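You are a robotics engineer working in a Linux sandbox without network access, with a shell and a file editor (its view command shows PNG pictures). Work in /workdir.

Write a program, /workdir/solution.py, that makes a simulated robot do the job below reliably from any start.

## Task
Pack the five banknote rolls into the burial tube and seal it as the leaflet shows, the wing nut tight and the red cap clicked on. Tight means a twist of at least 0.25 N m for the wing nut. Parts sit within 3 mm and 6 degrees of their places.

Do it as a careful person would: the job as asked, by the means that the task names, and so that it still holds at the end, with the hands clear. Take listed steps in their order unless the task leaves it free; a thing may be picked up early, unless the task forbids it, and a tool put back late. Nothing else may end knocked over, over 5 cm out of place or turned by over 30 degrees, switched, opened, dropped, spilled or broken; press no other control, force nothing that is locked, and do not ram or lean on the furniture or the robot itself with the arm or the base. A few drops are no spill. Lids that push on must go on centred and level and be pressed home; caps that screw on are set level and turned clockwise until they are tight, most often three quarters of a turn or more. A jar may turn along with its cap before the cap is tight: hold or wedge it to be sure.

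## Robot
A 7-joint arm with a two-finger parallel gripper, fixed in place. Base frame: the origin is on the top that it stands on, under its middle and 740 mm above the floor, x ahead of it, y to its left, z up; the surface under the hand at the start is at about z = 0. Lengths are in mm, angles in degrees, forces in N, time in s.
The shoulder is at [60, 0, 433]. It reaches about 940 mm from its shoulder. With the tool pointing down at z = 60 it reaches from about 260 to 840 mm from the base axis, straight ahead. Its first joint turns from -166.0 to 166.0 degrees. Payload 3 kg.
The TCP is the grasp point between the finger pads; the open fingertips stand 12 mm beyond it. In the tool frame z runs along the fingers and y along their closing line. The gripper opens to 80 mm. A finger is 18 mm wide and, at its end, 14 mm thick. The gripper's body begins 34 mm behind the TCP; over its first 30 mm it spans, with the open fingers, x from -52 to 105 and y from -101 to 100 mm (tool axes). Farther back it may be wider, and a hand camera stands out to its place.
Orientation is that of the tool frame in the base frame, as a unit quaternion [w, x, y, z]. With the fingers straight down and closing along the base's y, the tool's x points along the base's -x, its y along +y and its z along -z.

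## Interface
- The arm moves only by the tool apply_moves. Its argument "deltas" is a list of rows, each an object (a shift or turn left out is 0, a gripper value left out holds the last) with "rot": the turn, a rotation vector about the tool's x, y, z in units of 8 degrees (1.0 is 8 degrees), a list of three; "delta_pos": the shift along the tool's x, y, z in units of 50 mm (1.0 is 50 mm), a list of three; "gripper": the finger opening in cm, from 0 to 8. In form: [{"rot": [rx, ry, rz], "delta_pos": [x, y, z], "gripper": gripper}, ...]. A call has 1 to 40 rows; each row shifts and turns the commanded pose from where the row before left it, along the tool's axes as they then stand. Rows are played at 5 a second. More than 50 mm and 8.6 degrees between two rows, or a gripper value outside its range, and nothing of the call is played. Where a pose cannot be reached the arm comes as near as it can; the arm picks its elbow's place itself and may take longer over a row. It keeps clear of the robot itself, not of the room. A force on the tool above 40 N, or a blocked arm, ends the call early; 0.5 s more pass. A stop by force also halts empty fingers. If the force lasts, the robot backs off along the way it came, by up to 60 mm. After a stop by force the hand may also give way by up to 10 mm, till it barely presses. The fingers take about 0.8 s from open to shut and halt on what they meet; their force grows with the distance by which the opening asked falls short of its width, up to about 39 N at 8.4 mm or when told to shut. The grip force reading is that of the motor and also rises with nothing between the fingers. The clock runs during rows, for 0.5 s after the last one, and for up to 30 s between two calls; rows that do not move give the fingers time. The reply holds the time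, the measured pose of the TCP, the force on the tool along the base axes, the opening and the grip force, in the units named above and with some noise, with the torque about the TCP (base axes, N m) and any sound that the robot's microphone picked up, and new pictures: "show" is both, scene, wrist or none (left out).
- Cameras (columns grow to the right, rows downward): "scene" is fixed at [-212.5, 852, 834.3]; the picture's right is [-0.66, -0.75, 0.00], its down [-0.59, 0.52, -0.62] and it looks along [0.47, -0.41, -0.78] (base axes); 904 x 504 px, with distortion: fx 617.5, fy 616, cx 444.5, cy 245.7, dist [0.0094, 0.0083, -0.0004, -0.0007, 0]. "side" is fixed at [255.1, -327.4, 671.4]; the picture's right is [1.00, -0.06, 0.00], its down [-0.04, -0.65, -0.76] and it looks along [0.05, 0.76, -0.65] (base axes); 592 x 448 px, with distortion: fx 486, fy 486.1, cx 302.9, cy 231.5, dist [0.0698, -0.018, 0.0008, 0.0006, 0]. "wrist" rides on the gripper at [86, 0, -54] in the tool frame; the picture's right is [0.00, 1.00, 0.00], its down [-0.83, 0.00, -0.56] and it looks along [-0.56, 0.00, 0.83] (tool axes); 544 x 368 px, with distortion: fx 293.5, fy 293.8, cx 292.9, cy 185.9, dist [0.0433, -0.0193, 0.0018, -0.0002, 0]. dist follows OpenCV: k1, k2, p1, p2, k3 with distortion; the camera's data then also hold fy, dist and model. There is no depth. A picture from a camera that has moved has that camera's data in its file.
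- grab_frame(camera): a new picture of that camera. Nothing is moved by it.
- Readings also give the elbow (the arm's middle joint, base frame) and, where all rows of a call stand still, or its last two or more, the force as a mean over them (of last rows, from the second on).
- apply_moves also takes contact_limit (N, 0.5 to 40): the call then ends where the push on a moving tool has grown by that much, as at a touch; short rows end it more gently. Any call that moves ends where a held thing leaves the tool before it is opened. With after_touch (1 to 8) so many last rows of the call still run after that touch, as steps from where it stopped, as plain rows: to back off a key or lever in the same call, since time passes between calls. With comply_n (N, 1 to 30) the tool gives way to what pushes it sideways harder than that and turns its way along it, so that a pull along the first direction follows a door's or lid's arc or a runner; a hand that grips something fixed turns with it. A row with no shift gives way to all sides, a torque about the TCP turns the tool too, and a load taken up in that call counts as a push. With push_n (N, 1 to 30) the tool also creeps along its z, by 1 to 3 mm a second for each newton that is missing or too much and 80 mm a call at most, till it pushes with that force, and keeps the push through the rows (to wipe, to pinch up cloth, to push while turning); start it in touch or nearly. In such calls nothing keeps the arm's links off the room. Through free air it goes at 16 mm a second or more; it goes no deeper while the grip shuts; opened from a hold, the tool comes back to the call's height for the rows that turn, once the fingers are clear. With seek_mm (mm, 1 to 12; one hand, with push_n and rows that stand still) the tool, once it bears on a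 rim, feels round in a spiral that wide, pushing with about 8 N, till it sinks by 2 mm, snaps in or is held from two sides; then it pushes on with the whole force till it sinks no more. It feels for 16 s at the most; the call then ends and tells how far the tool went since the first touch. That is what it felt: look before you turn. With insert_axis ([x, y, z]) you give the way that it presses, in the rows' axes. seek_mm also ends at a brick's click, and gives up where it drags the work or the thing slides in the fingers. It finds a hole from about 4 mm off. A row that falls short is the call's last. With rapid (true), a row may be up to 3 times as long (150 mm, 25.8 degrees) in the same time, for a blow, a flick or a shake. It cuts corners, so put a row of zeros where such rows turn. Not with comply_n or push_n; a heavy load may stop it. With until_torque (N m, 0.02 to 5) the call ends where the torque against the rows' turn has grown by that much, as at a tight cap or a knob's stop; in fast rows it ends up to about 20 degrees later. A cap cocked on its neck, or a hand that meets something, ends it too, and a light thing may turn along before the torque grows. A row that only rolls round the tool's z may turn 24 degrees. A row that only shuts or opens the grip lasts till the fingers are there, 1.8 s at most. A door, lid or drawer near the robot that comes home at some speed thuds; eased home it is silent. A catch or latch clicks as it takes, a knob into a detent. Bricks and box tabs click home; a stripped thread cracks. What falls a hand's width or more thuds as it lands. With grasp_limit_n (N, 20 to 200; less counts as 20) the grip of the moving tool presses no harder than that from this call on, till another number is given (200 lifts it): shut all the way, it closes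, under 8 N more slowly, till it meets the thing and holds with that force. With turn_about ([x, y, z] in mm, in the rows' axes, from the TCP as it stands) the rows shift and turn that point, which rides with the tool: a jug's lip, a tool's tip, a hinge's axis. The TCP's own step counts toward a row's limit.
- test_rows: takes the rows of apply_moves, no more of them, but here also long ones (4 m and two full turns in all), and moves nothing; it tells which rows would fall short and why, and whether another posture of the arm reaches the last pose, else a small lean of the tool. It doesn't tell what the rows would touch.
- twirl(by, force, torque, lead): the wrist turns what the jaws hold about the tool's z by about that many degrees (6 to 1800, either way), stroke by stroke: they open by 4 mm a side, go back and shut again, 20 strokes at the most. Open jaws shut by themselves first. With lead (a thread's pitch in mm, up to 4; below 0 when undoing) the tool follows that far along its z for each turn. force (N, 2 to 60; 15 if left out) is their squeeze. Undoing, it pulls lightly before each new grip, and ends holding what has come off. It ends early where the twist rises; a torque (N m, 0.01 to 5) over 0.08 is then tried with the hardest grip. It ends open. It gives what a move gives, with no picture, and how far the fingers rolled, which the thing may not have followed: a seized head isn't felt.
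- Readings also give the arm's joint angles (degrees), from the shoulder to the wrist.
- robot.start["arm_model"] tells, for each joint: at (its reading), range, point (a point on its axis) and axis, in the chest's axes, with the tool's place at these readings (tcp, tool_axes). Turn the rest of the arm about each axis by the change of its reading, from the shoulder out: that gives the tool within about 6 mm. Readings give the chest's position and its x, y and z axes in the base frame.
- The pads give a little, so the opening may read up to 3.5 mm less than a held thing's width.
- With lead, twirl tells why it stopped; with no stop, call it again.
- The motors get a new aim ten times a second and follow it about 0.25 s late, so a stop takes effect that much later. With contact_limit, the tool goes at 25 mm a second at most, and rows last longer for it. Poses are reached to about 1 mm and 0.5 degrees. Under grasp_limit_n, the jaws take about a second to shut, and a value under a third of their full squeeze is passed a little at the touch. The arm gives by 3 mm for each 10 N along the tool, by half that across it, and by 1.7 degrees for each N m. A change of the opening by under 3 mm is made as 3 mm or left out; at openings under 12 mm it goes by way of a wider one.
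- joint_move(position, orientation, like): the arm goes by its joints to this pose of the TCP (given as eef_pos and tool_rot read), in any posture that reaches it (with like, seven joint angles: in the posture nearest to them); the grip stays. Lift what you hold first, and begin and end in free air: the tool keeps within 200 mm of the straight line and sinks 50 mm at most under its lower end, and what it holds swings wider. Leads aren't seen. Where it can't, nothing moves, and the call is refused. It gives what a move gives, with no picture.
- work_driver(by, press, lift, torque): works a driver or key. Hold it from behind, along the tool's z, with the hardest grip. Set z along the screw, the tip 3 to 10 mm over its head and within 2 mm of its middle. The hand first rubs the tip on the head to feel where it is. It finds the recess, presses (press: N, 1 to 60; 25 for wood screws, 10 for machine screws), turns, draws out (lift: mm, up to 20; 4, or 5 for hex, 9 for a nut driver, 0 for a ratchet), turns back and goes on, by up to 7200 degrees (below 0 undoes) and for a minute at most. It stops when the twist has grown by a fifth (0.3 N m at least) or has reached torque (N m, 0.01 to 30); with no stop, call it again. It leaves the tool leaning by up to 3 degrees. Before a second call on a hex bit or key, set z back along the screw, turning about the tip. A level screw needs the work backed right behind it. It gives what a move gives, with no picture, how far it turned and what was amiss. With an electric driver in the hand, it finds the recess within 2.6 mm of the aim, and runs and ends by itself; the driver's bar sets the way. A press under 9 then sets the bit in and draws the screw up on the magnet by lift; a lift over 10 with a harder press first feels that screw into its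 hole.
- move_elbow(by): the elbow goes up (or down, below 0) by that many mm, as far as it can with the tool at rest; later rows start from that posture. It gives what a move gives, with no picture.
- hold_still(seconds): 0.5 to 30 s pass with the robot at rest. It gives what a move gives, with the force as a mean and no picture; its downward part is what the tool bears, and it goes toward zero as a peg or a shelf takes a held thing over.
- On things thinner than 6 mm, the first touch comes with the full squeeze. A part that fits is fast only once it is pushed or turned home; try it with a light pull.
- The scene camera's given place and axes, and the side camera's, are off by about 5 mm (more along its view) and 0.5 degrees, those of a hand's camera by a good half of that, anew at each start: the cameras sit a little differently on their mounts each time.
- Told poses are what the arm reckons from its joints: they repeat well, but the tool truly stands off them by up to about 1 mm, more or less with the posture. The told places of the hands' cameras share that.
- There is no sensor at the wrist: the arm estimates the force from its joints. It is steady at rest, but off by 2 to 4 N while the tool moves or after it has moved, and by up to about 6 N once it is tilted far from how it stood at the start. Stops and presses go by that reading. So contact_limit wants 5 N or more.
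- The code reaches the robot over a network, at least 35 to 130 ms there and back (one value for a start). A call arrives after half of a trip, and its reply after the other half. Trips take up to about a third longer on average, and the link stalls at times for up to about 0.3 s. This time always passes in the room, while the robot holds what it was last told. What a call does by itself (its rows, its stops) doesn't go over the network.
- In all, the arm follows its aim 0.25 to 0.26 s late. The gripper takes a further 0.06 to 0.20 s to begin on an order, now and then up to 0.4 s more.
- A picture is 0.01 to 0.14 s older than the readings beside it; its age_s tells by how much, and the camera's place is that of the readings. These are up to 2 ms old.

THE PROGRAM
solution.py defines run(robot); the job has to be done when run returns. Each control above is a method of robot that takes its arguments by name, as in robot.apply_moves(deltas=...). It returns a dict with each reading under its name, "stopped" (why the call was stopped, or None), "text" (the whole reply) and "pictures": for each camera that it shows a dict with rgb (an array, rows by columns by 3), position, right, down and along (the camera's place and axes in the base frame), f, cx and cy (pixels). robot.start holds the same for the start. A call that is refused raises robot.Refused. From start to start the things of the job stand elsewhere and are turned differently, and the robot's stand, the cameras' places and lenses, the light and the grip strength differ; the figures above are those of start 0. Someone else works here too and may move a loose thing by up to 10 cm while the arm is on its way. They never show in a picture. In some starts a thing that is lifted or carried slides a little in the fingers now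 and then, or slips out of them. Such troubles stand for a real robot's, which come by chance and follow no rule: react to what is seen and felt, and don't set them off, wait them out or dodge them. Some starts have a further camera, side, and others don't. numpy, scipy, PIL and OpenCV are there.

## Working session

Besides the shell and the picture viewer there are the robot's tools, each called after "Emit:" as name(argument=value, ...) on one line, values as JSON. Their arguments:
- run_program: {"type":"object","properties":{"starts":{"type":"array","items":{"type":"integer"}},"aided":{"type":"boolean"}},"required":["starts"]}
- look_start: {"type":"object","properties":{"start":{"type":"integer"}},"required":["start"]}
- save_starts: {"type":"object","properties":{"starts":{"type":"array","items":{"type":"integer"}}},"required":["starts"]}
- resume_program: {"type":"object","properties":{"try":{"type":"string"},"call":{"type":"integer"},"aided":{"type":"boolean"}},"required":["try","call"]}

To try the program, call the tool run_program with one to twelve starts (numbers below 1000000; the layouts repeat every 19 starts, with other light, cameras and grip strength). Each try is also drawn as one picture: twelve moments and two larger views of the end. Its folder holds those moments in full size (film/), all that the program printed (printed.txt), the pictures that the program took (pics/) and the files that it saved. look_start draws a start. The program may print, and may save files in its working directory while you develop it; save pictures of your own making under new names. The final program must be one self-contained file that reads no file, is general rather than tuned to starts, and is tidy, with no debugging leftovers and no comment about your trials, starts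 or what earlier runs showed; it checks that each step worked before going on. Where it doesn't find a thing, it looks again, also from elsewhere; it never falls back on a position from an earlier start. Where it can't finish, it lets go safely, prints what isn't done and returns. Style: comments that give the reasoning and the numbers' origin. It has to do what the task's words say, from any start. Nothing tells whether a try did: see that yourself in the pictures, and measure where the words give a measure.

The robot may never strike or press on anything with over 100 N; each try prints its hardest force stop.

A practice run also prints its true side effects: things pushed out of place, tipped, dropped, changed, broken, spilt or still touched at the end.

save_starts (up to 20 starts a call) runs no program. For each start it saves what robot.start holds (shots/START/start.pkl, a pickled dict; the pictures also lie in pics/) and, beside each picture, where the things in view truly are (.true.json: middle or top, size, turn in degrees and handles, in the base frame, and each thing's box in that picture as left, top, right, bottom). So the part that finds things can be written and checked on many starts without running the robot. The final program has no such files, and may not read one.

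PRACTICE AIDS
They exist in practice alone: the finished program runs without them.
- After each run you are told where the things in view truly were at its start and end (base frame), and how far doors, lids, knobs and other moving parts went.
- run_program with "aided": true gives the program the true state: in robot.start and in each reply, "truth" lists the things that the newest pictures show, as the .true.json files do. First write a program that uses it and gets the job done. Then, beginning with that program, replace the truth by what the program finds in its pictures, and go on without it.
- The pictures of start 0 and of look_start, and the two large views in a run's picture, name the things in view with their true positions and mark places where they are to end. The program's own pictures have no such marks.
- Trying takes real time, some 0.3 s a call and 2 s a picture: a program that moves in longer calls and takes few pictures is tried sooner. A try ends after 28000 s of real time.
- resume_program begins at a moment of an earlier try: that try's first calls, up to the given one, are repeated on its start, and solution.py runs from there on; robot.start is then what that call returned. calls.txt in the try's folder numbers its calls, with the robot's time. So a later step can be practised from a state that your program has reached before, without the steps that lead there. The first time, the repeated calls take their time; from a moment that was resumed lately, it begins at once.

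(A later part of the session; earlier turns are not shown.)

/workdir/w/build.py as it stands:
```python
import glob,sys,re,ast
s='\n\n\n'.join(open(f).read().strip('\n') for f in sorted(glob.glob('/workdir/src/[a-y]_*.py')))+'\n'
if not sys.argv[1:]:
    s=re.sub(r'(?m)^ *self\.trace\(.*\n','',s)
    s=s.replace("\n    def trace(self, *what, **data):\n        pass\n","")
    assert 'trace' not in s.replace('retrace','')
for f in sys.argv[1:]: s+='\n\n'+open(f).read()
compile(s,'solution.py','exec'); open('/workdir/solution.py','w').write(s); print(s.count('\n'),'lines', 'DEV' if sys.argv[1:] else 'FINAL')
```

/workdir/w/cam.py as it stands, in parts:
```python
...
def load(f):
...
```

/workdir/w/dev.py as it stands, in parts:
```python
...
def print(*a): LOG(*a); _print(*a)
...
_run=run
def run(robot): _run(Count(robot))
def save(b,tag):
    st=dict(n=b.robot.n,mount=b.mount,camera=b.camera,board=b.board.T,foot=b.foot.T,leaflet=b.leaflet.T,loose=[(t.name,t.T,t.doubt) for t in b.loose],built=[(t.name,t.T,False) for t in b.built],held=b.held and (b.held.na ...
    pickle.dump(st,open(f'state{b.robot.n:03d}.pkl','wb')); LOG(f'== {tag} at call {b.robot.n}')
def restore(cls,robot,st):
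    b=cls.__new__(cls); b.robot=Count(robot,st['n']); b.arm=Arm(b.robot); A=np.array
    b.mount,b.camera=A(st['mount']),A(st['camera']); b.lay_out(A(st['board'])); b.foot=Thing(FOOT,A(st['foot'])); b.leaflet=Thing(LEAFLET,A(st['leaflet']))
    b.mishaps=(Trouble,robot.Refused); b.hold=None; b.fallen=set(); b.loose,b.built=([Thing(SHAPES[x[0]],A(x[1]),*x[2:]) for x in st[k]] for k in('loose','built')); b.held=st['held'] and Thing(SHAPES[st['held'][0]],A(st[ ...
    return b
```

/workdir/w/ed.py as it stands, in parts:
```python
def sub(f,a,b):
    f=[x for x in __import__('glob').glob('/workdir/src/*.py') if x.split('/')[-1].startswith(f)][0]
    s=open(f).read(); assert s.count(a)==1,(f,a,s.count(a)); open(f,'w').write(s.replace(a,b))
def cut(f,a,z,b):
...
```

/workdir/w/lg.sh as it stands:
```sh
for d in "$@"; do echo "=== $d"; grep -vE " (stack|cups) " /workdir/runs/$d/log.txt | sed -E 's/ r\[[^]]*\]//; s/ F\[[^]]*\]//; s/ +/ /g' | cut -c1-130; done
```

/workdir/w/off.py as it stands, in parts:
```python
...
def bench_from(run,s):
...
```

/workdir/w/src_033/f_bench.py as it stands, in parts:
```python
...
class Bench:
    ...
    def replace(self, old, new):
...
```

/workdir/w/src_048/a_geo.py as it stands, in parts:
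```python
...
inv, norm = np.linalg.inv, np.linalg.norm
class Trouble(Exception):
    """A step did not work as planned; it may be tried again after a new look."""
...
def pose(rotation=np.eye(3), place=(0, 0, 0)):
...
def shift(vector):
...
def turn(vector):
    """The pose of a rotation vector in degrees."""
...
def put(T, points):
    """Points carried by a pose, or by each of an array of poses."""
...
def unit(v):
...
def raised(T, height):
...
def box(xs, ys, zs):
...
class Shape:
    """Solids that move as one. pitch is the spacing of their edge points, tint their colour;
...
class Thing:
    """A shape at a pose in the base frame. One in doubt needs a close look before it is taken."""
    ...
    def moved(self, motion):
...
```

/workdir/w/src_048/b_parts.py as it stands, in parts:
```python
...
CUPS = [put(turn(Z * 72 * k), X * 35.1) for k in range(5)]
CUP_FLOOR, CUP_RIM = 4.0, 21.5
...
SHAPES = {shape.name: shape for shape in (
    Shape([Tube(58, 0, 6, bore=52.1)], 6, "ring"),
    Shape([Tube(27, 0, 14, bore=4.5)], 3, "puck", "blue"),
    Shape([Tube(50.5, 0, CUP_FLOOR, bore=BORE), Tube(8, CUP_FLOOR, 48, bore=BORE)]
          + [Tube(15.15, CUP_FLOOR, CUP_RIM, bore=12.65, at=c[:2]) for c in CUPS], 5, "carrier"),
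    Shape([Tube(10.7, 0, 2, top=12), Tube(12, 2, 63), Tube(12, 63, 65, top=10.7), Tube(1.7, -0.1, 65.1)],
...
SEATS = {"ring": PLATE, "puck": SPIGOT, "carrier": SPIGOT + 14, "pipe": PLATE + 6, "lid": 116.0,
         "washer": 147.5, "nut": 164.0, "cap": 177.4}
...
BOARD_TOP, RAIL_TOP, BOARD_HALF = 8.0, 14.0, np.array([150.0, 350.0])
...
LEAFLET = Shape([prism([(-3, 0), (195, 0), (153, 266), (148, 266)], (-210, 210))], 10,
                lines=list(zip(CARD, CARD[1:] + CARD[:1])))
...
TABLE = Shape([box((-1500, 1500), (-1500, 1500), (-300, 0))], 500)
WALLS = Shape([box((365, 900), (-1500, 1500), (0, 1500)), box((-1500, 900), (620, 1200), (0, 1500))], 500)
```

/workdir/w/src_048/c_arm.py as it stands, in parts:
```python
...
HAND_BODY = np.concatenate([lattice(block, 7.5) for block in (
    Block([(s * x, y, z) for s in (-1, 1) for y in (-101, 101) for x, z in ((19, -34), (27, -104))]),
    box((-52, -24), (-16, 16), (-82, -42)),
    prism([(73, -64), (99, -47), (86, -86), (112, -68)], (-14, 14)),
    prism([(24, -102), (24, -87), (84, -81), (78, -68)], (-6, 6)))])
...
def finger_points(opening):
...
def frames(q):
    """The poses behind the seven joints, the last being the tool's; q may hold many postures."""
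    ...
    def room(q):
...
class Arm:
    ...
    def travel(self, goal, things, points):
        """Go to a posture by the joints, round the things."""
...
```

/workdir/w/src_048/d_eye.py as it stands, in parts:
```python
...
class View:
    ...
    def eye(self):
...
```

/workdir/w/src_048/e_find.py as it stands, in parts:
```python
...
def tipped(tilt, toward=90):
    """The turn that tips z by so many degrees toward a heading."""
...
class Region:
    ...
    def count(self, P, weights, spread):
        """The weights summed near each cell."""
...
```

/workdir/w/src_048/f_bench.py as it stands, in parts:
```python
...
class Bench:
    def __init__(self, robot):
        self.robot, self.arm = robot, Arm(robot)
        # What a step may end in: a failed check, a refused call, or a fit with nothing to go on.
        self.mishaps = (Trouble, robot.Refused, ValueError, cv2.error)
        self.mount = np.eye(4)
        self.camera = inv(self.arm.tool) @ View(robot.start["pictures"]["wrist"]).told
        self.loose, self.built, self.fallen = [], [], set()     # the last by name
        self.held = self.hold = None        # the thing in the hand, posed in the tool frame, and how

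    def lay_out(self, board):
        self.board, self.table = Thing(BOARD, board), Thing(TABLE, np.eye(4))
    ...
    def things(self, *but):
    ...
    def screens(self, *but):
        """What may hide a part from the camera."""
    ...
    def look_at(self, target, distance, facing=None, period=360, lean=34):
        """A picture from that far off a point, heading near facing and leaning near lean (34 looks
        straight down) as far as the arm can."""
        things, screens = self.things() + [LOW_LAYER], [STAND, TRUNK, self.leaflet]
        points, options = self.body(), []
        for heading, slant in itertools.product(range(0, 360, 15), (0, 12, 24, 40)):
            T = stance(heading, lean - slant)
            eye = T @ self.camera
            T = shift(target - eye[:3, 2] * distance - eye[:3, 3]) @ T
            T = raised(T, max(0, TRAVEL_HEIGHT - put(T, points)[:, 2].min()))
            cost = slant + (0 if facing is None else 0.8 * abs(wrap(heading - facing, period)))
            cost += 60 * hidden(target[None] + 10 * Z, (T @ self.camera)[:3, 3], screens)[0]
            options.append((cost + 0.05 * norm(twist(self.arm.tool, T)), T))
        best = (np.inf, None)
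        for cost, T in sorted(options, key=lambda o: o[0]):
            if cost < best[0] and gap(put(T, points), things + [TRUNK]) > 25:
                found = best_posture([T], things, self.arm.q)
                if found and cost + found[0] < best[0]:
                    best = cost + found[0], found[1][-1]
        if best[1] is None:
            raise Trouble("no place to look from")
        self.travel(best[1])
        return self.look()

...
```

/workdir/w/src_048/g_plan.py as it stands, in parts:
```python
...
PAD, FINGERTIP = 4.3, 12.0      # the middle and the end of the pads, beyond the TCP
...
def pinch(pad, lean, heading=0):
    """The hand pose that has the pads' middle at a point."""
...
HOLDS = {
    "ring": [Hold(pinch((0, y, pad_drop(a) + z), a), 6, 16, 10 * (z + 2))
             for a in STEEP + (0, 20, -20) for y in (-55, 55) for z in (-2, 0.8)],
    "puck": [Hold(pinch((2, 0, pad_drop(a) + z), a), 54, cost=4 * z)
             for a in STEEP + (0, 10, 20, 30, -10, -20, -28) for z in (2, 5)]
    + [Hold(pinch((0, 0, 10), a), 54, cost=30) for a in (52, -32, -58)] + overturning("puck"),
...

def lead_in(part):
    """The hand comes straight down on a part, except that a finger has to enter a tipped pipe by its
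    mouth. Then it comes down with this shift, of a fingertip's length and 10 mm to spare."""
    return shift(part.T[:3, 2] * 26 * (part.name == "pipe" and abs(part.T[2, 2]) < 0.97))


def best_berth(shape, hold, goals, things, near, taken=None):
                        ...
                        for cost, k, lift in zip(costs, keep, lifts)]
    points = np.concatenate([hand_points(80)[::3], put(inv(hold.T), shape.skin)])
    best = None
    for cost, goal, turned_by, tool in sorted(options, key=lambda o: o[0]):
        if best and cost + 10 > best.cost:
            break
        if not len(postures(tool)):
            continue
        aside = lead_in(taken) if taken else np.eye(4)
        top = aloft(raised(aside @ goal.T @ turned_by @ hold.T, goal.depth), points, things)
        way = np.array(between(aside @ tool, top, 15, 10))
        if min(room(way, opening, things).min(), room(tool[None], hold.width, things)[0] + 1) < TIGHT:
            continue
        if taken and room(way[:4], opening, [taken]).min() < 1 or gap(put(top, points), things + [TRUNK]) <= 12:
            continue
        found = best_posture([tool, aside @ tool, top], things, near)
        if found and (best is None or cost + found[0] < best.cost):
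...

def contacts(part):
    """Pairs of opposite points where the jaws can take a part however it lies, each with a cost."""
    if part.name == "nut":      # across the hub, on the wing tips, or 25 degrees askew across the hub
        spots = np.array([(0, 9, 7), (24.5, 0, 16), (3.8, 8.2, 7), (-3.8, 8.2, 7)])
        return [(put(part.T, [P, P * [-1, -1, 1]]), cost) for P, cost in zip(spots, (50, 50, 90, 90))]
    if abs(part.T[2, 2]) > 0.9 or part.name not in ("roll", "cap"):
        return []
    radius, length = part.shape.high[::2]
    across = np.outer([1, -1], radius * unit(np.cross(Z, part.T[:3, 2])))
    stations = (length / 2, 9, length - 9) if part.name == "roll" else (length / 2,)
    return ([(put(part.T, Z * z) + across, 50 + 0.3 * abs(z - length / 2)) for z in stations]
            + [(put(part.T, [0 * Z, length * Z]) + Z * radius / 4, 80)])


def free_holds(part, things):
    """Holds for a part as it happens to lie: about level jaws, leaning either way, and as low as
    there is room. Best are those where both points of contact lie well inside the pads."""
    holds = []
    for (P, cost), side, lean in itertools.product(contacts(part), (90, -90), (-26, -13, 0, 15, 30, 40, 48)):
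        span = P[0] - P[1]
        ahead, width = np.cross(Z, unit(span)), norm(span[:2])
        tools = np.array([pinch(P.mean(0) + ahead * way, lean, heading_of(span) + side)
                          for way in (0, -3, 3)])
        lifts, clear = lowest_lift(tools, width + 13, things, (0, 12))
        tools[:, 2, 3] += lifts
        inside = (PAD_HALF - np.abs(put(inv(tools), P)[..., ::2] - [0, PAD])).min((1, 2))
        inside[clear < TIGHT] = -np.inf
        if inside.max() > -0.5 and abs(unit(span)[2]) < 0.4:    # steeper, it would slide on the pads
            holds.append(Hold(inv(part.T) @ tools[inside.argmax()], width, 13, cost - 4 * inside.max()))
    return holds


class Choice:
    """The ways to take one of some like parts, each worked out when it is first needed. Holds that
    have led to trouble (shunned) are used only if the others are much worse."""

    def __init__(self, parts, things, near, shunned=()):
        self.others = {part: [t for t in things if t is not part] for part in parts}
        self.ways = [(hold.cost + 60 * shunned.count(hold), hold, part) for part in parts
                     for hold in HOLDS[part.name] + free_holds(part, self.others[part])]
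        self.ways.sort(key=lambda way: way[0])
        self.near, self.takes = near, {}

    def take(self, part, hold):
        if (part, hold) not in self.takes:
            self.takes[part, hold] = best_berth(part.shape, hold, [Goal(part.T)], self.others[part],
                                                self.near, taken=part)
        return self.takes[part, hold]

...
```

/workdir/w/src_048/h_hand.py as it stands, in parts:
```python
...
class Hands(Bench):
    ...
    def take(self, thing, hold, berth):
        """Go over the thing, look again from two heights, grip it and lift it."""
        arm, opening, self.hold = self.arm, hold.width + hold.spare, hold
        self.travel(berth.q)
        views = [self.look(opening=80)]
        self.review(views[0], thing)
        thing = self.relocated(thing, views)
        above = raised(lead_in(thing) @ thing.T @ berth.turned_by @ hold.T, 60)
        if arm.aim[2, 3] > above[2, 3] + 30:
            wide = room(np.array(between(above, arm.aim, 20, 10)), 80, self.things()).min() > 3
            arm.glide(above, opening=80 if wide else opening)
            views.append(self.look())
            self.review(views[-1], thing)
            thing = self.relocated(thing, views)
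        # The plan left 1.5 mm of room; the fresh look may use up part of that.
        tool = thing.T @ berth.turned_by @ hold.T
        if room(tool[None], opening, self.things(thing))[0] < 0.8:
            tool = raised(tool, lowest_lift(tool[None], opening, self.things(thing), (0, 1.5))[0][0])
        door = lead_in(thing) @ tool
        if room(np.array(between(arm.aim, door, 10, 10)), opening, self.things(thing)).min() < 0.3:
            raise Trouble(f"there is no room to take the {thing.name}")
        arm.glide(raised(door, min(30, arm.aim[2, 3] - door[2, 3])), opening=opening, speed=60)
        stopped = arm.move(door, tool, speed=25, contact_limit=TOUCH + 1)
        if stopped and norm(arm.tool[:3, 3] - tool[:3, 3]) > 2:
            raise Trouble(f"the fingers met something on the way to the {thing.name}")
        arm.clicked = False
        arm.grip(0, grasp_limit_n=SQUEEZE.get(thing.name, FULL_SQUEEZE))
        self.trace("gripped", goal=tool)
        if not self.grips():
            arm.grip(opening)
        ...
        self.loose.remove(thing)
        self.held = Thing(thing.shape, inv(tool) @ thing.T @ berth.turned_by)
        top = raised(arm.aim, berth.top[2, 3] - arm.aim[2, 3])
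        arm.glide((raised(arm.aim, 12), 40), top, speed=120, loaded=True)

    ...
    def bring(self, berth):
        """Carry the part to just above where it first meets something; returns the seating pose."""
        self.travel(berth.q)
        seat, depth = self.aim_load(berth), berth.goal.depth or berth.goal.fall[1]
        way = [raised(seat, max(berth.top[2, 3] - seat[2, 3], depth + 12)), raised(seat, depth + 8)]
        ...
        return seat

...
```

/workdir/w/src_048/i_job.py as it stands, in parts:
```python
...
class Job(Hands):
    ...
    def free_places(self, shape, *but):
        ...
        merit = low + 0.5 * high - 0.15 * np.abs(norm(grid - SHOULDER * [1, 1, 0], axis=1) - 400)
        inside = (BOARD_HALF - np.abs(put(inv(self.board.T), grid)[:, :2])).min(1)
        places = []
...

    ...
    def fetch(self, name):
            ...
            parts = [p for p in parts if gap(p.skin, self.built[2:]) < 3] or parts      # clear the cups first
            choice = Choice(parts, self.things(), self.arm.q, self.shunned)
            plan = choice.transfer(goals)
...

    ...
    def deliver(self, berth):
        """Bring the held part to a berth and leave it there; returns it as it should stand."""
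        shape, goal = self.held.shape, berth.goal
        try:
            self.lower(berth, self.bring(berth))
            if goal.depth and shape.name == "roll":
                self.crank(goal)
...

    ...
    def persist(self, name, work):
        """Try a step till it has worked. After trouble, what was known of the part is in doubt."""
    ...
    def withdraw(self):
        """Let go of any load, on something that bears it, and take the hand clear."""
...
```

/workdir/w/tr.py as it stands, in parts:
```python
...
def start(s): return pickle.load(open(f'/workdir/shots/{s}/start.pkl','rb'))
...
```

View /workdir/w/m.png

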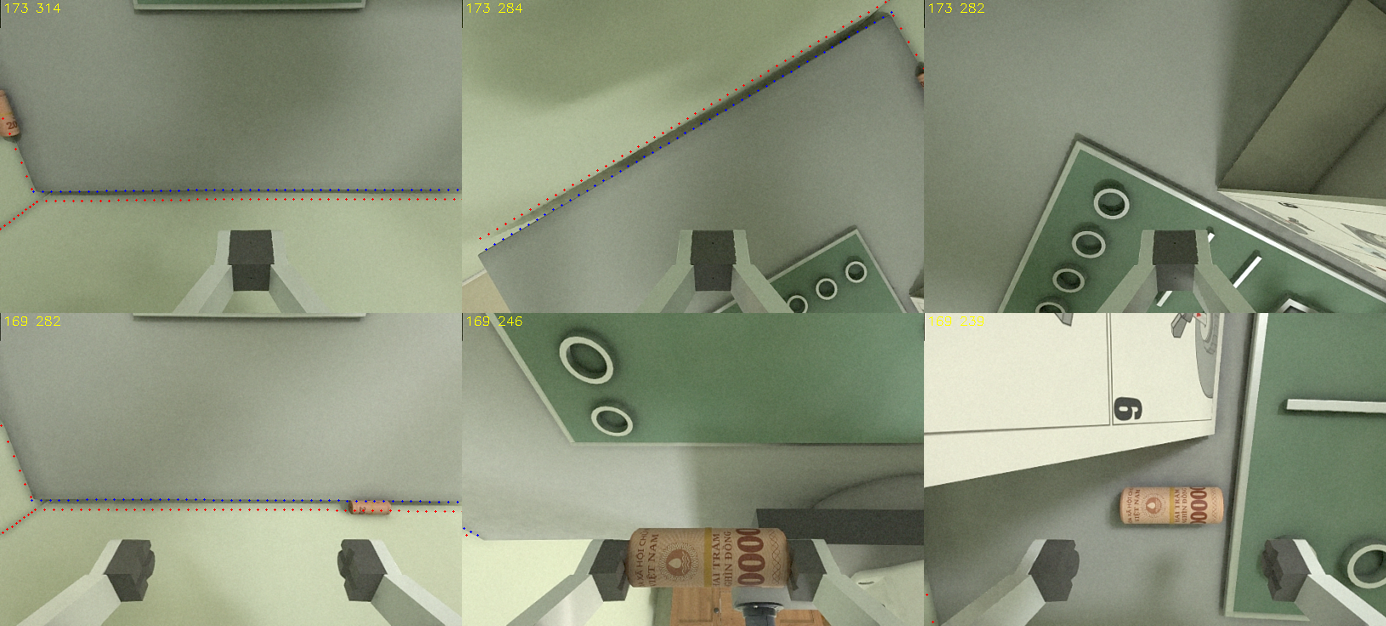

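```bash
cd /workdir/w && cat ed.py; cat > e20.py <<'E'
def sub(f,a,b,n=1):
    p='/workdir/src/'+f; s=open(p).read(); assert s.count(a)==n,(f,a,s.count(a)); open(p,'w').write(s.replace(a,b))
sub('b_parts.py','''WALLS = Shape([box((365, 900), (-1500, 1500), (0, 1500)), box((-1500, 900), (620, 1200), (0, 1500))], 500)''',
'''CORNER = np.array([382.0, 650.0])
WALLS = Shape([box((CORNER[0], 900), (-1500, 1500), (0, 1500)),
               box((-1500, 900), (CORNER[1], 1200), (0, 1500))], 500)''')
sub('g_plan.py','''def lead_in(part):
    """The hand comes straight down on a part, except that a finger has to enter a tipped pipe by its
    mouth. Then it comes down with this shift, of a fingertip's length and 10 mm to spare."""
    return shift(part.T[:3, 2] * 26 * (part.name == "pipe" and abs(part.T[2, 2]) < 0.97))
''','''def lead_in(part, things):
    """The hand comes straight down on a part, except that a finger has to enter a tipped pipe by its
    mouth, and that joint moves have to end well off the walls. Then it comes down with this shift,
    of a fingertip's length and 10 mm to spare."""
    if part.name == "pipe" and abs(part.T[2, 2]) < 0.97:
        return shift(part.T[:3, 2] * 26)
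    walls = next(t.T for t in things if t.shape is WALLS)
    return shift(-26 * walls[:3, :2] @ (put(inv(walls), part.middle)[:2] > CORNER - 60))
''')
sub('g_plan.py','lead_in(taken) if','lead_in(taken, things) if')
sub('g_plan.py','''    return ([(put(part.T, Z * z) + across, 50 + 0.3 * abs(z - length / 2)) for z in stations]
            + [(put(part.T, [0 * Z, length * Z]) + Z * radius / 4, 80)])
''','''    # By its sides, or by its ends. Against a wall, the pads only get to the near half of those.
    ends = put(part.T, [0 * Z, length * Z]) + Z * radius / 4
    return ([(put(part.T, Z * z) + across, 50 + 0.3 * abs(z - length / 2)) for z in stations]
            + [(ends, 80)] + [(ends + 0.6 * side, 130) for side in across if part.name == "roll"])
''')
sub('g_plan.py','''    holds = []
    for (P, cost), side, lean in itertools.product(contacts(part), (90, -90), (-26, -13, 0, 15, 30, 40, 48)):
''','''    holds, leans = [], (-31, -26, -13, 0, 15, 30, 40, 48, 52)      # till camera or palm are at the table
    for (P, cost), side, lean in itertools.product(contacts(part), (90, -90), leans):
''')
sub('h_hand.py','''        above = raised(lead_in(thing) @ thing.T''','''        aside = lead_in(thing, self.things())
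        above = raised(aside @ thing.T''')
sub('h_hand.py','door = lead_in(thing) @ tool','door = aside @ tool')
sub('h_hand.py','''        top = raised(arm.aim, berth.top[2, 3] - arm.aim[2, 3])
''','''        top = raised(aside @ arm.aim, berth.top[2, 3] - door[2, 3])
''')
E
python3 e20.py; cat > t71.py <<'E'
from off import *
def bench(s):
    b=Job(Stub); b.mount,B,L=pickle.load(open(f'b{s}.pkl','rb')); b.lay_out(B); b.leaflet=Thing(LEAFLET,L); b.fallen={'roll'}
    b.travel=lambda q: setattr(b,'went',q); b.look=lambda **k: frames(b.went)[6]; return b
def lying(p,yaw):
    t=Thing(SHAPES['roll'],tipped(90,yaw) if tipped(90,yaw).shape==(4,4) else pose(tipped(90,yaw),[0,0,0])); return t.moved(shift(np.array(p)-t.middle))
LEAN=lambda T: round(float(np.degrees(np.arctan2(T[2,0],-T[2,2]))))
if __name__=='__main__':
  for s,p,yaw in ((169,(105,688,9),0),(173,(688,435,12),90),(173,(688,330,12),90),(169,(350,688,9),0),(169,(250,688,9),0)):
    b=bench(s); r=lying(p,yaw); b.loose=[r]
    for a in ((215,None,180,25),(215,yaw+90,180,2)):
        try: T=b.look_at(r.middle,*a); print('look',(T@b.camera)[:3,3],LEAN(T))
        except Trouble as e: print(e)
    t=time.time(); c=Choice([r],b.things(),b.arm.q)
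    print(s,p,[(round(cost),round(h.width),LEAN(r.T@h.T),(lambda k:k and round(k.cost))(c.take(r,h))) for cost,h,_ in c.ways if h not in HOLDS['roll']],time.time()-t)
E
python3 t71.py
```

```text
def sub(f,a,b):
    f=[x for x in __import__('glob').glob('/workdir/src/*.py') if x.split('/')[-1].startswith(f)][0]
    s=open(f).read(); assert s.count(a)==1,(f,a,s.count(a)); open(f,'w').write(s.replace(a,b))
def cut(f,a,z,b):
    "replace from a up to (not including) z"
    f=[x for x in __import__('glob').glob('/workdir/src/*.py') if x.split('/')[-1].startswith(f)][0]
    s=open(f).read(); assert s.count(a)==1,(f,a,s.count(a)); i=s.index(a); k=s.index(z,i+len(a)) if z else len(s); open(f,'w').write(s[:i]+b+s[k:])
look [105.34 525.22 179.34] -15
look [105.34 509.31 167.91] -22
169 (105, 688, 9) [] 0.2946343421936035
look [530.85 392.54 179.34] -15
look [509.31 434.66 167.91] -22
173 (688, 435, 12) [] 0.2941749095916748
look [530.85 287.54 179.34] -15
look [509.31 329.66 167.91] -22
173 (688, 330, 12) [] 0.3004417419433594
look [308.19 530.68 179.34] -15
look [350.34 509.31 167.91] -22
169 (350, 688, 9) [] 0.29872894287109375
look [208.19 530.68 179.34] -15
look [250.34 509.31 167.91] -22
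169 (250, 688, 9) [] 0.291611909866333
```

```bash
cd /workdir/w && cat > t72.py <<'E'
from t71 import *
b=bench(169); r=lying((250,688,12),0); th=b.things()
W=put(b.board.T,[-68,650,0])[1]; print(W)
for lean in (-45,-40,-36,-34,-31,-26,48,50,52,54,56,58,60):
  for side in (90,-90):
    T=pinch(r.middle,lean,side)
    if T[1,2]<0: continue
    P=put(T,HAND_BODY); F=put(T,finger_points(78))
    dy=min(W-4-P[:,1].max(),W-1.5-F[:,1].max()); dz=max(4-P[:,2].min(),.7-F[:,2].min())
    T=shift([0,dy,dz])@T
    g=np.array([(x,0,PAD+z) for x in np.arange(-8.75,9,.5) for z in np.arange(-7.5,7.75,.5)]); G=put(T,g)
    out=[]
    for zc in (12,9):
        m=norm(G[:,1:]-[W-12,zc],axis=1)<10.7; out.append((m.sum()/4,(G[m].mean(0)[1:]-[W-12,zc]).round(1) if m.any() else None))
    print(lean,round(dy,1),round(dz,1),out)
E
python3 t72.py; sed -n '/^def stance/,/^def /p' ../src/a_geo.py
```

```text
700.0618471224508
-45 -1.2 25.7 [(np.float64(0.0), None), (np.float64(0.0), None)]
-40 -2.0 16.3 [(np.float64(29.25), array([-2.5,  8.3])), (np.float64(6.25), array([-3.2,  9.4]))]
-36 -6.8 8.7 [(np.float64(106.75), array([-3.9,  5.1])), (np.float64(62.5), array([-4.5,  6.4]))]
-34 -9.2 4.8 [(np.float64(111.75), array([-5. ,  3.3])), (np.float64(85.25), array([-4.8,  5.1]))]
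-31 -12.7 -0.1 [(np.float64(79.5), array([-6.7,  0.2])), (np.float64(72.0), array([-6.6,  2.1]))]
-26 -18.4 -0.4 [(np.float64(15.25), array([-9.3, -1.5])), (np.float64(14.5), array([-9.3,  0.9]))]
48 -20.1 0.5 [(np.float64(4.25), array([-9.7,  1.7])), (np.float64(1.75), array([-9.3,  4.5]))]
50 -16.3 2.1 [(np.float64(29.25), array([-8.3,  2.5])), (np.float64(18.5), array([-7.9,  4.8]))]
52 -12.5 4.5 [(np.float64(66.25), array([-6.7,  3.5])), (np.float64(45.75), array([-6.7,  5. ]))]
54 -8.6 6.9 [(np.float64(106.75), array([-5.1,  3.9])), (np.float64(68.5), array([-5.6,  5. ]))]
56 -4.8 9.2 [(np.float64(111.75), array([-3.3,  5. ])), (np.float64(69.5), array([-3.4,  6.3]))]
58 -0.9 11.6 [(np.float64(95.25), array([-0.9,  6.2])), (np.float64(53.75), array([-0.7,  7.6]))]
60 -0.6 13.9 [(np.float64(63.5), array([-0.5,  7.3])), (np.float64(29.0), array([-0.1,  8.6]))]
def stance(heading, lean=0.0):
    """A tool pose with the fingers down. The hand camera looks toward the heading; with lean
    above 0 the hand leans that way, which lifts the camera's side."""
    return pose(spin(2, heading) @ spin(1, lean) @ np.diag([-1.0, 1.0, -1.0]))


# ---------------------------------------------------------------------------------------------
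# Solids

def line_points(a, b, pitch):
```

```bash
cd /workdir/w && cat > e21.py <<'E'
from ed import *
cut('g_','def contacts(part):','        span = P[0]','''def contacts(part):
    """Pairs of opposite points where the jaws can take a part however it lies, each with a cost and
    a lean of the hand."""
    def leaning(pairs, leans=(-26, -13, 0, 15, 30, 40, 48)):
        return [(P, cost, lean) for P, cost in pairs for lean in leans]

    if part.name == "nut":      # across the hub, on the wing tips, or 25 degrees askew across the hub
        spots = np.array([(0, 9, 7), (24.5, 0, 16), (3.8, 8.2, 7), (-3.8, 8.2, 7)])
        return leaning((put(part.T, [P, P * [-1, -1, 1]]), cost) for P, cost in zip(spots, (50, 50, 90, 90)))
    if abs(part.T[2, 2]) > 0.9 or part.name not in ("roll", "cap"):
        return []
    radius, length = part.shape.high[::2]
    across = np.outer([1, -1], radius * unit(np.cross(Z, part.T[:3, 2])))
    stations = (length / 2, 9, length - 9) if part.name == "roll" else (length / 2,)
    sides = [(put(part.T, Z * z) + across, 50 + 0.3 * abs(z - length / 2)) for z in stations]
    ends = put(part.T, [0 * Z, length * Z]) + Z * radius / 4
    # Against a wall the pads only get to the near half of the ends, with camera or palm down at the table.
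    return leaning(sides + [(ends, 80)]) + leaning([(ends + 0.55 * side, 130) for side in across], (-34, 55))


def free_holds(part, things):
    """Holds for a part as it happens to lie: about level jaws, leaning either way, and as low as
    there is room. Best are those where both points of contact lie well inside the pads."""
    holds = []
    for (P, cost, lean), side in itertools.product(contacts(part), (90, -90)):
''')
sub('g_','for way in (0, -3, 3)])','for way in (0, -3, 3, -5.5, 5.5)])')
E
python3 e21.py; python3 t71.py | grep -v look
```

```text
169 (105, 688, 9) [(123, 65, -34, 51), (129, 65, 55, None)] 0.32448554039001465
173 (688, 435, 12) [(111, 65, 55, 64), (114, 65, -34, 43)] 0.337085485458374
173 (688, 330, 12) [(111, 65, 55, 91), (114, 65, -34, 41)] 0.33360910415649414
169 (350, 688, 9) [(123, 65, -34, 46), (129, 65, 55, 89)] 0.356189489364624
169 (250, 688, 9) [(123, 65, -34, 43), (129, 65, 55, 113)] 0.334918737411499
```

```bash
cd /workdir/w && cat > e22.py <<'E'
from ed import *
sub('f_','''        if best[1] is None:
            raise Trouble("no place to look from")
''','''        if best[1] is None and distance < 400:
            return self.look_at(target, 1.4 * distance, facing, period, lean)
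        if best[1] is None:
            raise Trouble("no place to look from")
''')
sub('f_','''"""A picture from that far off a point, heading near facing and leaning near lean (34 looks
        straight down) as far as the arm can."""''','''"""A picture from that far off a point, or else from farther, heading near facing and leaning
        near lean (34 looks straight down) as far as the arm can."""''')
sub('i_','''        inside = (BOARD_HALF - np''','''        if shape.name in ("roll", "cap"):       # what can roll away is not carried farther than need be
            whence = [t.middle for t in self.screens(*self.built) if t.shape is shape]
            merit -= 0.1 * np.min([norm(grid - place, axis=1) for place in whence] or [0], axis=0)
        inside = (BOARD_HALF - np''')
sub('i_','''        shape, goal = self.held.shape, berth.goal
        try:
''','''        shape, goal = self.held.shape, berth.goal
        self.travel(berth.q)
        try:
''')
sub('h_','''        """Carry the part to just above where it first meets something; returns the seating pose."""
        self.travel(berth.q)
''','''        """Bring the part down to just above where it first meets something; returns the seating pose."""
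''')
sub('h_','''> 2:
            raise Trouble(f"the fingers met''','''> 2:
            self.blocked.append((thing.middle, hold.width))
            raise Trouble(f"the fingers met''')
sub('f_','''        self.held = self.hold = None        # the thing in the hand, posed in the tool frame, and how
''','''        self.held = self.hold = None        # the thing in the hand, posed in the tool frame, and how
        self.blocked = []       # where something kept the fingers off a part, and the part's width there
''')
sub('g_','''    have led to trouble (shunned) are used only if the others are much worse."""

    def __init__(self, parts, things, near, shunned=()):
        self.others = {part: [t for t in things if t is not part] for part in parts}
        self.ways = [(hold.cost + 60 * shunned.count(hold), hold, part) for part in parts
                     for hold in HOLDS[part.name] + free_holds(part, self.others[part])]
''','''    have led to trouble (shunned) are used only if the others are much worse. Where something unknown
    has blocked the fingers twice, a part that has other faces to offer is taken by those."""

    def __init__(self, parts, things, near, shunned=(), blocked=()):
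        self.others, self.ways = {part: [t for t in things if t is not part] for part in parts}, []
        for part in parts:
            holds = HOLDS[part.name] + free_holds(part, self.others[part])
            widths = [width for place, width in blocked if norm(place - part.middle) < 8]
            bars = [sum(abs(width - hold.width) < 4 for width in widths) // 2 for hold in holds]
            self.ways += [(hold.cost + 60 * shunned.count(hold), hold, part)
                          for hold, bar in zip(holds, bars) if bar == min(bars)]
''')
sub('i_','self.arm.q, self.shunned)','self.arm.q, self.shunned, self.blocked)')
E
python3 e22.py; cat mock.py; head -c 1500 cases.py; grep -l "from mock" *.py
```

```text
# kinematic stand-in for smoke tests: python3 w/mock.py START [dev files]
exec(open('/workdir/w/t9.py').read().split("if __name__")[0])
COL=dict(ring=(45,45,45),puck=(80,115,170),carrier=(150,150,130),roll=(190,142,100),pipe=(130,135,135),lid=(95,98,98),washer=(160,160,150),nut=(170,170,160),cap=(170,40,40))
@lru_cache(None)
def faces(shape):
    F=[]
    for s in shape.solids:
        if isinstance(s,Tube):
            a=np.linspace(0,2*np.pi,29); o=np.c_[np.cos(a),np.sin(a),0*a]; C=lambda r,z:np.r_[s.at,z]+r*o
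            zs=np.linspace(s.z0,s.z1,int((s.z1-s.z0)/25)+2)
            L=[C(s.bore,s.z0)]+[C(s.radius_at(z),z) for z in zs]+[C(s.bore,z) for z in zs[::-1]]
            for A,B in zip(L,L[1:]): F+=[[A[i],A[i+1],B[i+1],B[i]] for i in range(28)]
        else:
            h=ConvexHull(s.corners)
            for t,e in zip(h.simplices,h.equations):
                p=s.corners[t]; p=p if np.cross(p[1]-p[0],p[2]-p[0])@e[:3]>0 else p[::-1]; F.append([p[0],p[1],p[2],p[2]])
    return np.array(F)
class Mock:
    class Refused(Exception): pass
    def __init__(s,n):
        s.b=bench(n); s.start=tr.start(n); s.q=np.array(s.start['joint angles']); s.T=s.b.arm.tool.copy(); s.w=80.; s.held=None; s.clock=0; s.rng=np.random.default_rng(n); s.cam=s.b.camera; s.least=(9,''); s.n=0; s.slip=float(os.environ.get('SLIP',0)); s.turned=0
        s.L=s.b.loose; B=s.b.board.T
        for k in range(5-sum(t.name=='roll' for t in s.L)): s.L.append(Thing(SHAPES['roll'],B@shift([-110+55*(4-k),295,8])))
        for k,nm in enumerate(set(SHAPES)-{t.name for t in s.L}): s.L.append(Thing(SHAPES[nm],B@shift([-60+70*k,-265,8])))
    def picture(s):
        p=dict(s.start['pictures']['wrist']); C=s.T@s.cam; p.update(position=C[:3,3],right=C[:3,0],down=C[:3,1],along=C[:3,2]); v=View(p); b=s.b
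        im=np.full((368*2,544*2,3),(110,110,102),np.uint8); P=lambda x:((v.pixels(x)*2+.5).clip(-4000,4000)*8).astype(np.int32)
        def rect(hx,hy,z,x,c):
            g=put(b.board.T,np.concatenate([np.linspace(a,e,30) for a,e in rectangle(hx,hy,z,x)])); cv2.fillPoly(im,[P(g[(g-v.eye)@v.T[:3,2]>20])],c,8,3) if ((g-v.eye)@v.T[:3,2]>20).sum()>2 else 0
        rect(150,350,8,0,(150,150,140)); rect(144,344,8,0,(70,105,72)); rect(68.6,68.6,16,30,(180,180,165)); rect(60.8,60.8,16,30,(80,82,82))
        items=[(t,COL[t.name]) for t in s.L]+[(b.fittings,(170,170,160)),(Thing(Shape(FOOT.solids[1:]),b.foot.T) if not hasattr(s,'ft') else s.ft,(105,108,108)),(b.leaflet,(200,200,185))]; s.ft=items[-2][0]
        items.append((Thing(Shape(fingers(s.w)),s.T),(70,70,70)))
        F=np.concatenate([put(t.T,faces(t.shape)) for t,c in items]); c=np.concatenate([np.tile(c,(len(faces(t.shape)),1)) for t,c in items])
        N=unit(np.cross(F[:,2]-F[:,0],F[:,3]-F[:,1])); M=F.mean(1); k=((N*(v.eye-M)).sum(1)>0)&(((F-v.eye)@v.T[:3,2]).min(1)>15)
        F,c,N,M=F[k],c[k],N[k],M[k]; c=c*(.65+.35*N@unit(np.array([.3,.4,1.])))[:,None]*(1+.002*M[:,2:].clip(0,60)); U=P(F)
        for i in np.argsort(-F[:,:,2].max(1)*-3-norm(M-v.eye,axis=1)): cv2.fillConvexPoly(im,U[i],c[i].tolist(),8,3)
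        p['rgb']=(blur(cv2.resize(im,None,fx=.5,fy=.5,interpolation=cv2.INTER_AREA).astype(np.float32),.6)+s.rng.normal(0,1.5,(368,544,3))).clip(0,255).astype(np.uint8); return p
    def reply(s,show=None,stopped=None):
        x,y,z,w=Rotation.from_matrix(s.T[:3,:3]).as_quat(); s.n+=1
        return {'eef_pos':s.T[:3,3].copy(),'tool_rot':[w,x,y,z],'width':s.w,'joint angles':s.q,'force':[0,0,0],'torque':[0,0,max(0,s.turned-2160)*.02+s.rng.normal()*.1],'grasp_force':0,'clock':s.clock,'stopped':stopped,'text':'','pictures':{'wrist':s.picture()} if show else {},
          'truth':[dict(name=t.name,centre=t.middle,tilt=round(tilt_of(t.T))) for t in s.L]}
    def go(s,T,q):
        s.T,s.q=T,q
        if s.held is not None: s.L[s.held[0]]=Thing(s.L[s.held[0]].shape,T@s.held[1])
        b=s.b; fixed=[b.table,b.board,b.frame,b.fittings,b.walls,b.foot,b.leaflet,STAND]
        g=min(gap(put(T,HAND_BODY),fixed+s.L,far=5),gap(put(T,finger_points(round(s.w))),fixed,far=5),arm_gap(q,fixed)+8)
        if g<0.3 and s.least[1]!=s.n: print(f'  !! call {s.n+1} gap {g:.1f}'); s.least=(g,s.n)
    def drop(s):
        i=s.held[0]; t=s.L[i]; s.held=None; b=s.b; off=t.T[:2,3]-b.foot.T[:2,3]; R=t.T[:3,:3]; R=swing(R[:,2],Z)[:3,:3]@R if tilt_of(t.T)<40 else R
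        if norm(off)<3: s.L[i]=Thing(t.shape,pose(R,put(b.foot.T,Z*(SEATS[t.name]-(t.name=='nut')*min(7.5,s.turned/288)))))
        elif t.name=='roll' and norm(t.middle[:2]-b.foot.T[:2,3])<40: s.L[i]=Thing(t.shape,pose(np.eye(3),np.r_[t.middle[:2],50]))
        else: t=Thing(t.shape,pose(R,t.T[:3,3])); s.L[i]=t.moved(shift(Z*(b.level(t.middle)-t.skin[:,2].min())))
    def apply_moves(s,deltas,show=None,**o):
        assert 1<=len(deltas)<=40
        for r in deltas:
            s.clock+=.2
            if 'gripper' in r:
                w=r['gripper']*10; assert 0<=w<=80
                if s.held is not None and w>s.w: s.drop()
                if s.held is None:
                    ys=np.arange(-s.w/2,s.w/2+.1,.25); G=np.array([(x,y,z) for y in ys for x in(-6,0,6) for z in(-1,4,9,11)]); old=s.w; s.w=w
                    for i,t in enumerate(s.L):
                        k=t.shape.distance(put(inv(t.T)@s.T,G))<0
                        if k.any() and np.ptp(G[k,1])>w+1: s.w=float(np.ptp(G[k,1])); s.held=(i,shift([0,-(G[k,1].max()+G[k,1].min())/2,0])@inv(s.T)@t.T)
            d=np.array(r.get('delta_pos',[0,0,0]))*50; a=np.array(r.get('rot',[0,0,0]))*8; assert norm(d)<=50 and (norm(a)<=8.6 or norm(a[:2])+norm(d)<.5 and norm(a)<=24),(d,a)
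            T=s.T@shift(d)@turn(a)
            if s.held is not None and 'contact_limit' in o and put(T@s.held[1],s.L[s.held[0]].shape.skin)[:,2].min()<s.b.level(T[:3,3])-.3: return s.reply(show,'contact')
            if 'contact_limit' in o and s.w<1 and T[2,3]<213.9: return s.reply(show,'contact')
            s.go(T,follow(s.q[None],[T])[0,-1])
            if s.held is not None and s.L[s.held[0]].name=='nut' and norm(d)<.5 and a[2]>1:
                s.turned+=a[2]
                if 'until_torque' in o and (s.turned>2175 or s.rng.random()<.01): return s.reply(show,'torque')
            if s.held is not None and d@T[2,:3]>10 and s.rng.random()<s.slip: s.drop(); s.w=0.; return s.reply(show,'the held thing left the tool')
        return s.reply(show)
    def joint_move(s,position,orientation,like):
        for q in np.linspace(s.q,like,8): s.go(frames(q)[6],q)
        s.clock+=2; return s.reply()
os.makedirs(f'/tmp/mock{sys.argv[1]}',exist_ok=True); os.chdir(f'/tmp/mock{sys.argv[1]}'); os.system('rm -f *')
for f in sys.argv[2:]: exec(compile(open('/workdir/'+f).read(),f,'exec'))
m=Mock(int(sys.argv[1])); t0=time.time(); run(m); print('end',m.n,'calls',round(time.time()-t0),'s',[(t.name,*put(inv(m.b.foot.T),t.T[:3,3]).round().tolist()) for t in m.L])
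from off import *
import re
def build():
    C=[]
    for run in RUNS:
      for d in sorted(glob.glob(f'/workdir/runs/{run:03d}_start*')):
        s=int(d.split('start')[1]); L=open(d+'/log.txt').read().split('\n'); F=wfiles(run,s); J=[json.load(open(f[:-4]+'.json')) for f in F]
        for i,l in enumerate(L):
            if not l.startswith('DROP'): continue
            name=l.split()[1]; n=int(re.search(r'#(\d+)',l).group(1)); T=[]; ex=[]
            for x in L[i+1:]:
                if x.startswith('DROP') or ' gripped ' in x or ' plan ' in x or ' restage ' in x: break
                if 'TRUE' in x: T.append((eval(re.search(r'\[.*\]',x).group(0)),float(re.search(r'tilt (\S+)',x).group(1))))
                if ' examined' in x: ex.append(x)
            st=[f for f in states(run,s) if n<=int(f[-7:-4])<=n+3]
            if not st or not T or not ex: continue
            b=bench_of(st[0]); m=re.search(r' p\[([^]]*)\]',ex[0])
            if m: tool=np.array(m.group(1).split(),float)
            else: tool=pickle.load(open(f"{d}/p{int(ex[0].split()[0][1:]):03d}_examined.pkl",'rb'))['tool'][:3,3]
            P=np.array([(View(dict(j,rgb=np.zeros((9,9,3)))).told@inv(b.camera))[:3,3] for j in J]); k=norm(P-tool,axis=1).argmin()
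            old=b.loose[-1]; known=[t for t in b.loose[:-1]+b.built if t.name==name]
            T=[t for t in T if all(norm(t[0]-o.middle)>12 for o in known)] or T
            C.append(dict(s=s,n=n,name=name,state=st[0],files=F[k:k+7],true=T[0][0] if nam
```

```bash
cd /workdir/w && cat > mkres.py <<'E'
from off import *
OUT={}
for s,cy,pipe,lid,small in ((164,-89,(388,-160),(240,-175),((413,-295),(393,-349))),(169,-91,(394,-140),(240,-125),((426,-304),(191,-290))),(173,-91,(388,-210),(240,-225),((443,-315),(204,-411)))):
    b=bench_from(51,s)
    built=[(k,b.foot.T@shift(Z*SEATS[k])@turn(Z*(cy+90))) for k in('ring','puck','carrier')]
    built+=[('roll',built[2][1]@shift(c+Z*CUP_FLOOR)) for c in CUPS[1:]]
    loose=[(k,shift([*p,8]),False) for k,p in zip(('pipe','lid','washer','nut'),(pipe,lid,*small))]
    L=lambda x:np.round(x,6).tolist()
    OUT[s]=dict(n=400,mount=L(b.mount),camera=L(inv(np.eye(4))@b.camera),board=L(b.board.T),foot=L(b.foot.T),leaflet=L(b.leaflet.T),loose=[(k,L(T),d) for k,T,d in loose],built=[(k,L(T)) for k,T in built],held=None,aim=L(np.eye(4)))
open('res.py','w').write('ST='+repr(OUT)+'''
def run(robot):
    t=robot.start['clock']; assert t>700
    b=restore(Job,robot,ST[164 if t<770 else 173 if t<828 else 169]); b.arm.aim=b.arm.tool; b.blocked=[]; b.fallen={'roll'}
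    try: b.persist('roll',partial(b.add,'roll'))
    except Trouble as e: print(e)
    b.withdraw()
''')
E
python3 mkres.py; sed -i 's/b.hold=None; b.fallen=set();/b.hold=None; b.fallen=set(); b.blocked=[];/' dev.py; cd ..; python3 w/build.py w/dev.py w/res.py
```

```text
2473 lines DEV
```

Emit:
resume_program(try="051_start169", call=357, aided=true)

```text
refused: call: 1 to 352 in that try
```

```bash
cd /workdir; bash w/lg.sh 052_start169
```

```text
=== 052_start169grep: /workdir/runs/052_start169/log.txt: No such file or directory
```

```bash
cd /workdir; for s in 164 169 173; do tail -1 runs/051_start$s/calls.txt; done
```

```text
294 732.1 s apply_moves
352 847.9 s apply_moves
341 809.7 s apply_moves
```

Emit:
resume_program(try="051_start169", call=352, aided=true)

```text
start 169: the program ran to its end; ended at 974 s after 43 calls; force stops 0; side effects: none; picture: runs/052_start169/film.png
truly, at the start (base frame, mm): seal ring middle [388.0, 210.0, 17.0], turned -90.0 degrees; drying puck middle [238.0, 55.0, 15.0], turned -80.0 degrees; roll carrier middle [240.0, 220.0, 32.0], turned -90.0 degrees; orange banknote roll middle [414.0, 458.0, 33.0], turned -127.0 degrees; orange banknote roll middle [512.0, 308.0, 12.0], turned -88.0 degrees; orange banknote roll middle [242.0, 387.0, 41.0], turned 23.0 degrees; orange banknote roll middle [263.0, 345.0, 41.0], turned -90.0 degrees; orange banknote roll middle [135.0, 436.0, 12.0], turned 43.0 degrees; drain pipe middle [394.0, -140.0, 63.0], turned -69.0 degrees; tube lid middle [240.0, -125.0, 24.0], turned -90.0 degrees; sealing washer middle [426.0, -304.0, 11.0], turned 13.0 degrees; wing nut middle [191.0, -290.0, 19.0], turned 140.0 degrees; rod cap middle [349.0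, -289.0, 16.0], turned 123.0 degrees; burial tube leaflet middle [583.0, 50.0, 133.0], turned -90.0 degrees; tube foot middle [348.0, 50.0, 101.0], turned -90.0 degrees; green parts board middle [318.0, 50.0, 8.0], turned -90.0 degrees
truly, at the end (base frame, mm): seal ring middle [347.0, 50.0, 21.0], turned -130.0 degrees; drying puck middle [348.0, 50.0, 39.0], turned -35.0 degrees; roll carrier middle [347.0, 50.0, 70.0], turned -90.0 degrees; orange banknote roll middle [358.0, 17.0, 83.0], turned 159.0 degrees; orange banknote roll middle [511.0, 309.0, 12.0], turned -87.0 degrees; orange banknote roll middle [187.0, 513.0, 12.0], turned 129.0 degrees; orange banknote roll middle [318.0, 71.0, 83.0], turned -53.0 degrees; orange banknote roll middle [381.0, 50.0, 83.0], turned 124.0 degrees; drain pipe middle [394.0, -140.0, 63.0], turned -69.0 degrees; tube lid middle [240.0, -125.0, 24.0], turned -90.0 degrees; sealing washer middle [426.0, -304.0, 11.0], turned 13.0 degrees; wing nut middle [191.0, -290.0, 19.0], turned 140.0 degrees; rod cap middle [350.0, -288.0, 15.0], turned 65.0 degrees; tube foot middle [348.0, 50.0, 101.0], turned -90.0 degrees; burial tube leaflet middle [583.0, 50.0, 133.0], turned -90.0 degrees; green parts board middle [318.0, 50.0, 8.0], turned -90.0 degrees
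```

```bash
cd /workdir; bash w/lg.sh 052_start169
```

```text
=== 052_start169
#416 901s examined roll d[0. 0. 0.] E[ 1. -0.9 -0. ] t90/90 merit=0.43
#416 901s ends roll d[0. 0. 0.] E[ 1. -0.9 -0. ] t90/90 clear=12.77486801147461
#419 912s examined roll d[0. 0. 0.] E[ 0.7 -0.8 -0. ] t90/90 merit=0.43
#419 912s ends roll d[0. 0. 0.] E[ 0.7 -0.8 -0. ] t90/90 clear=25.471343994140625
#419 912s plan roll p[271.9 266.5 148.2] w79.9 g0.1 take=38.48 leave=22.61 lean=-42 w=24.0
#422 940s relocated roll d[-0.3 0. 0. ] E[ 0.4 -0.7 -0. ] t90/90 merit=0.44 sights=1.0
#424 942s relocated roll d[0.1 0. 0. ] E[ 0.6 -0.7 -0. ] t90/90 merit=0.44 sights=1.0
#427 946s gripped p[217.5 292.1 31.5] w22.7 g27.3 off[-0.4 0.1 0. ] 
#431 956s in hand roll d[ 0.3 0.3 -0.2] E[-0. -0.1 0.3] t1/1 merit=0.35
#433 959s in hand roll d[ 0.4 -0.1 0.4] E[ 0.7 -0.2 0.8] t0/0 merit=0.36
 #435 STOP apply_moves: stopped in row 12: the force on the tool changed by as much as was asked; the commanded pose now lies on t
#435 963s lowered p[392.9 50.2 109.8] w22.7 g27.2 off[0.8 0.3 0.9] lift=0.0
#440 969s placed roll d[-1.9 1.4 -0.4] E[-1.1 0.9 -1. ] t0/0 merit=0.0 sights=0.0 free=0.0 dz=4.0 tilt=0.24
#442 972s placed roll d[-0.5 0.5 0.7] E[0.3 0. 0.1] t0/0 merit=0.44 sights=0.72 free=0.43 dz=1.14 tilt=0.69
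== roll at call 442
```

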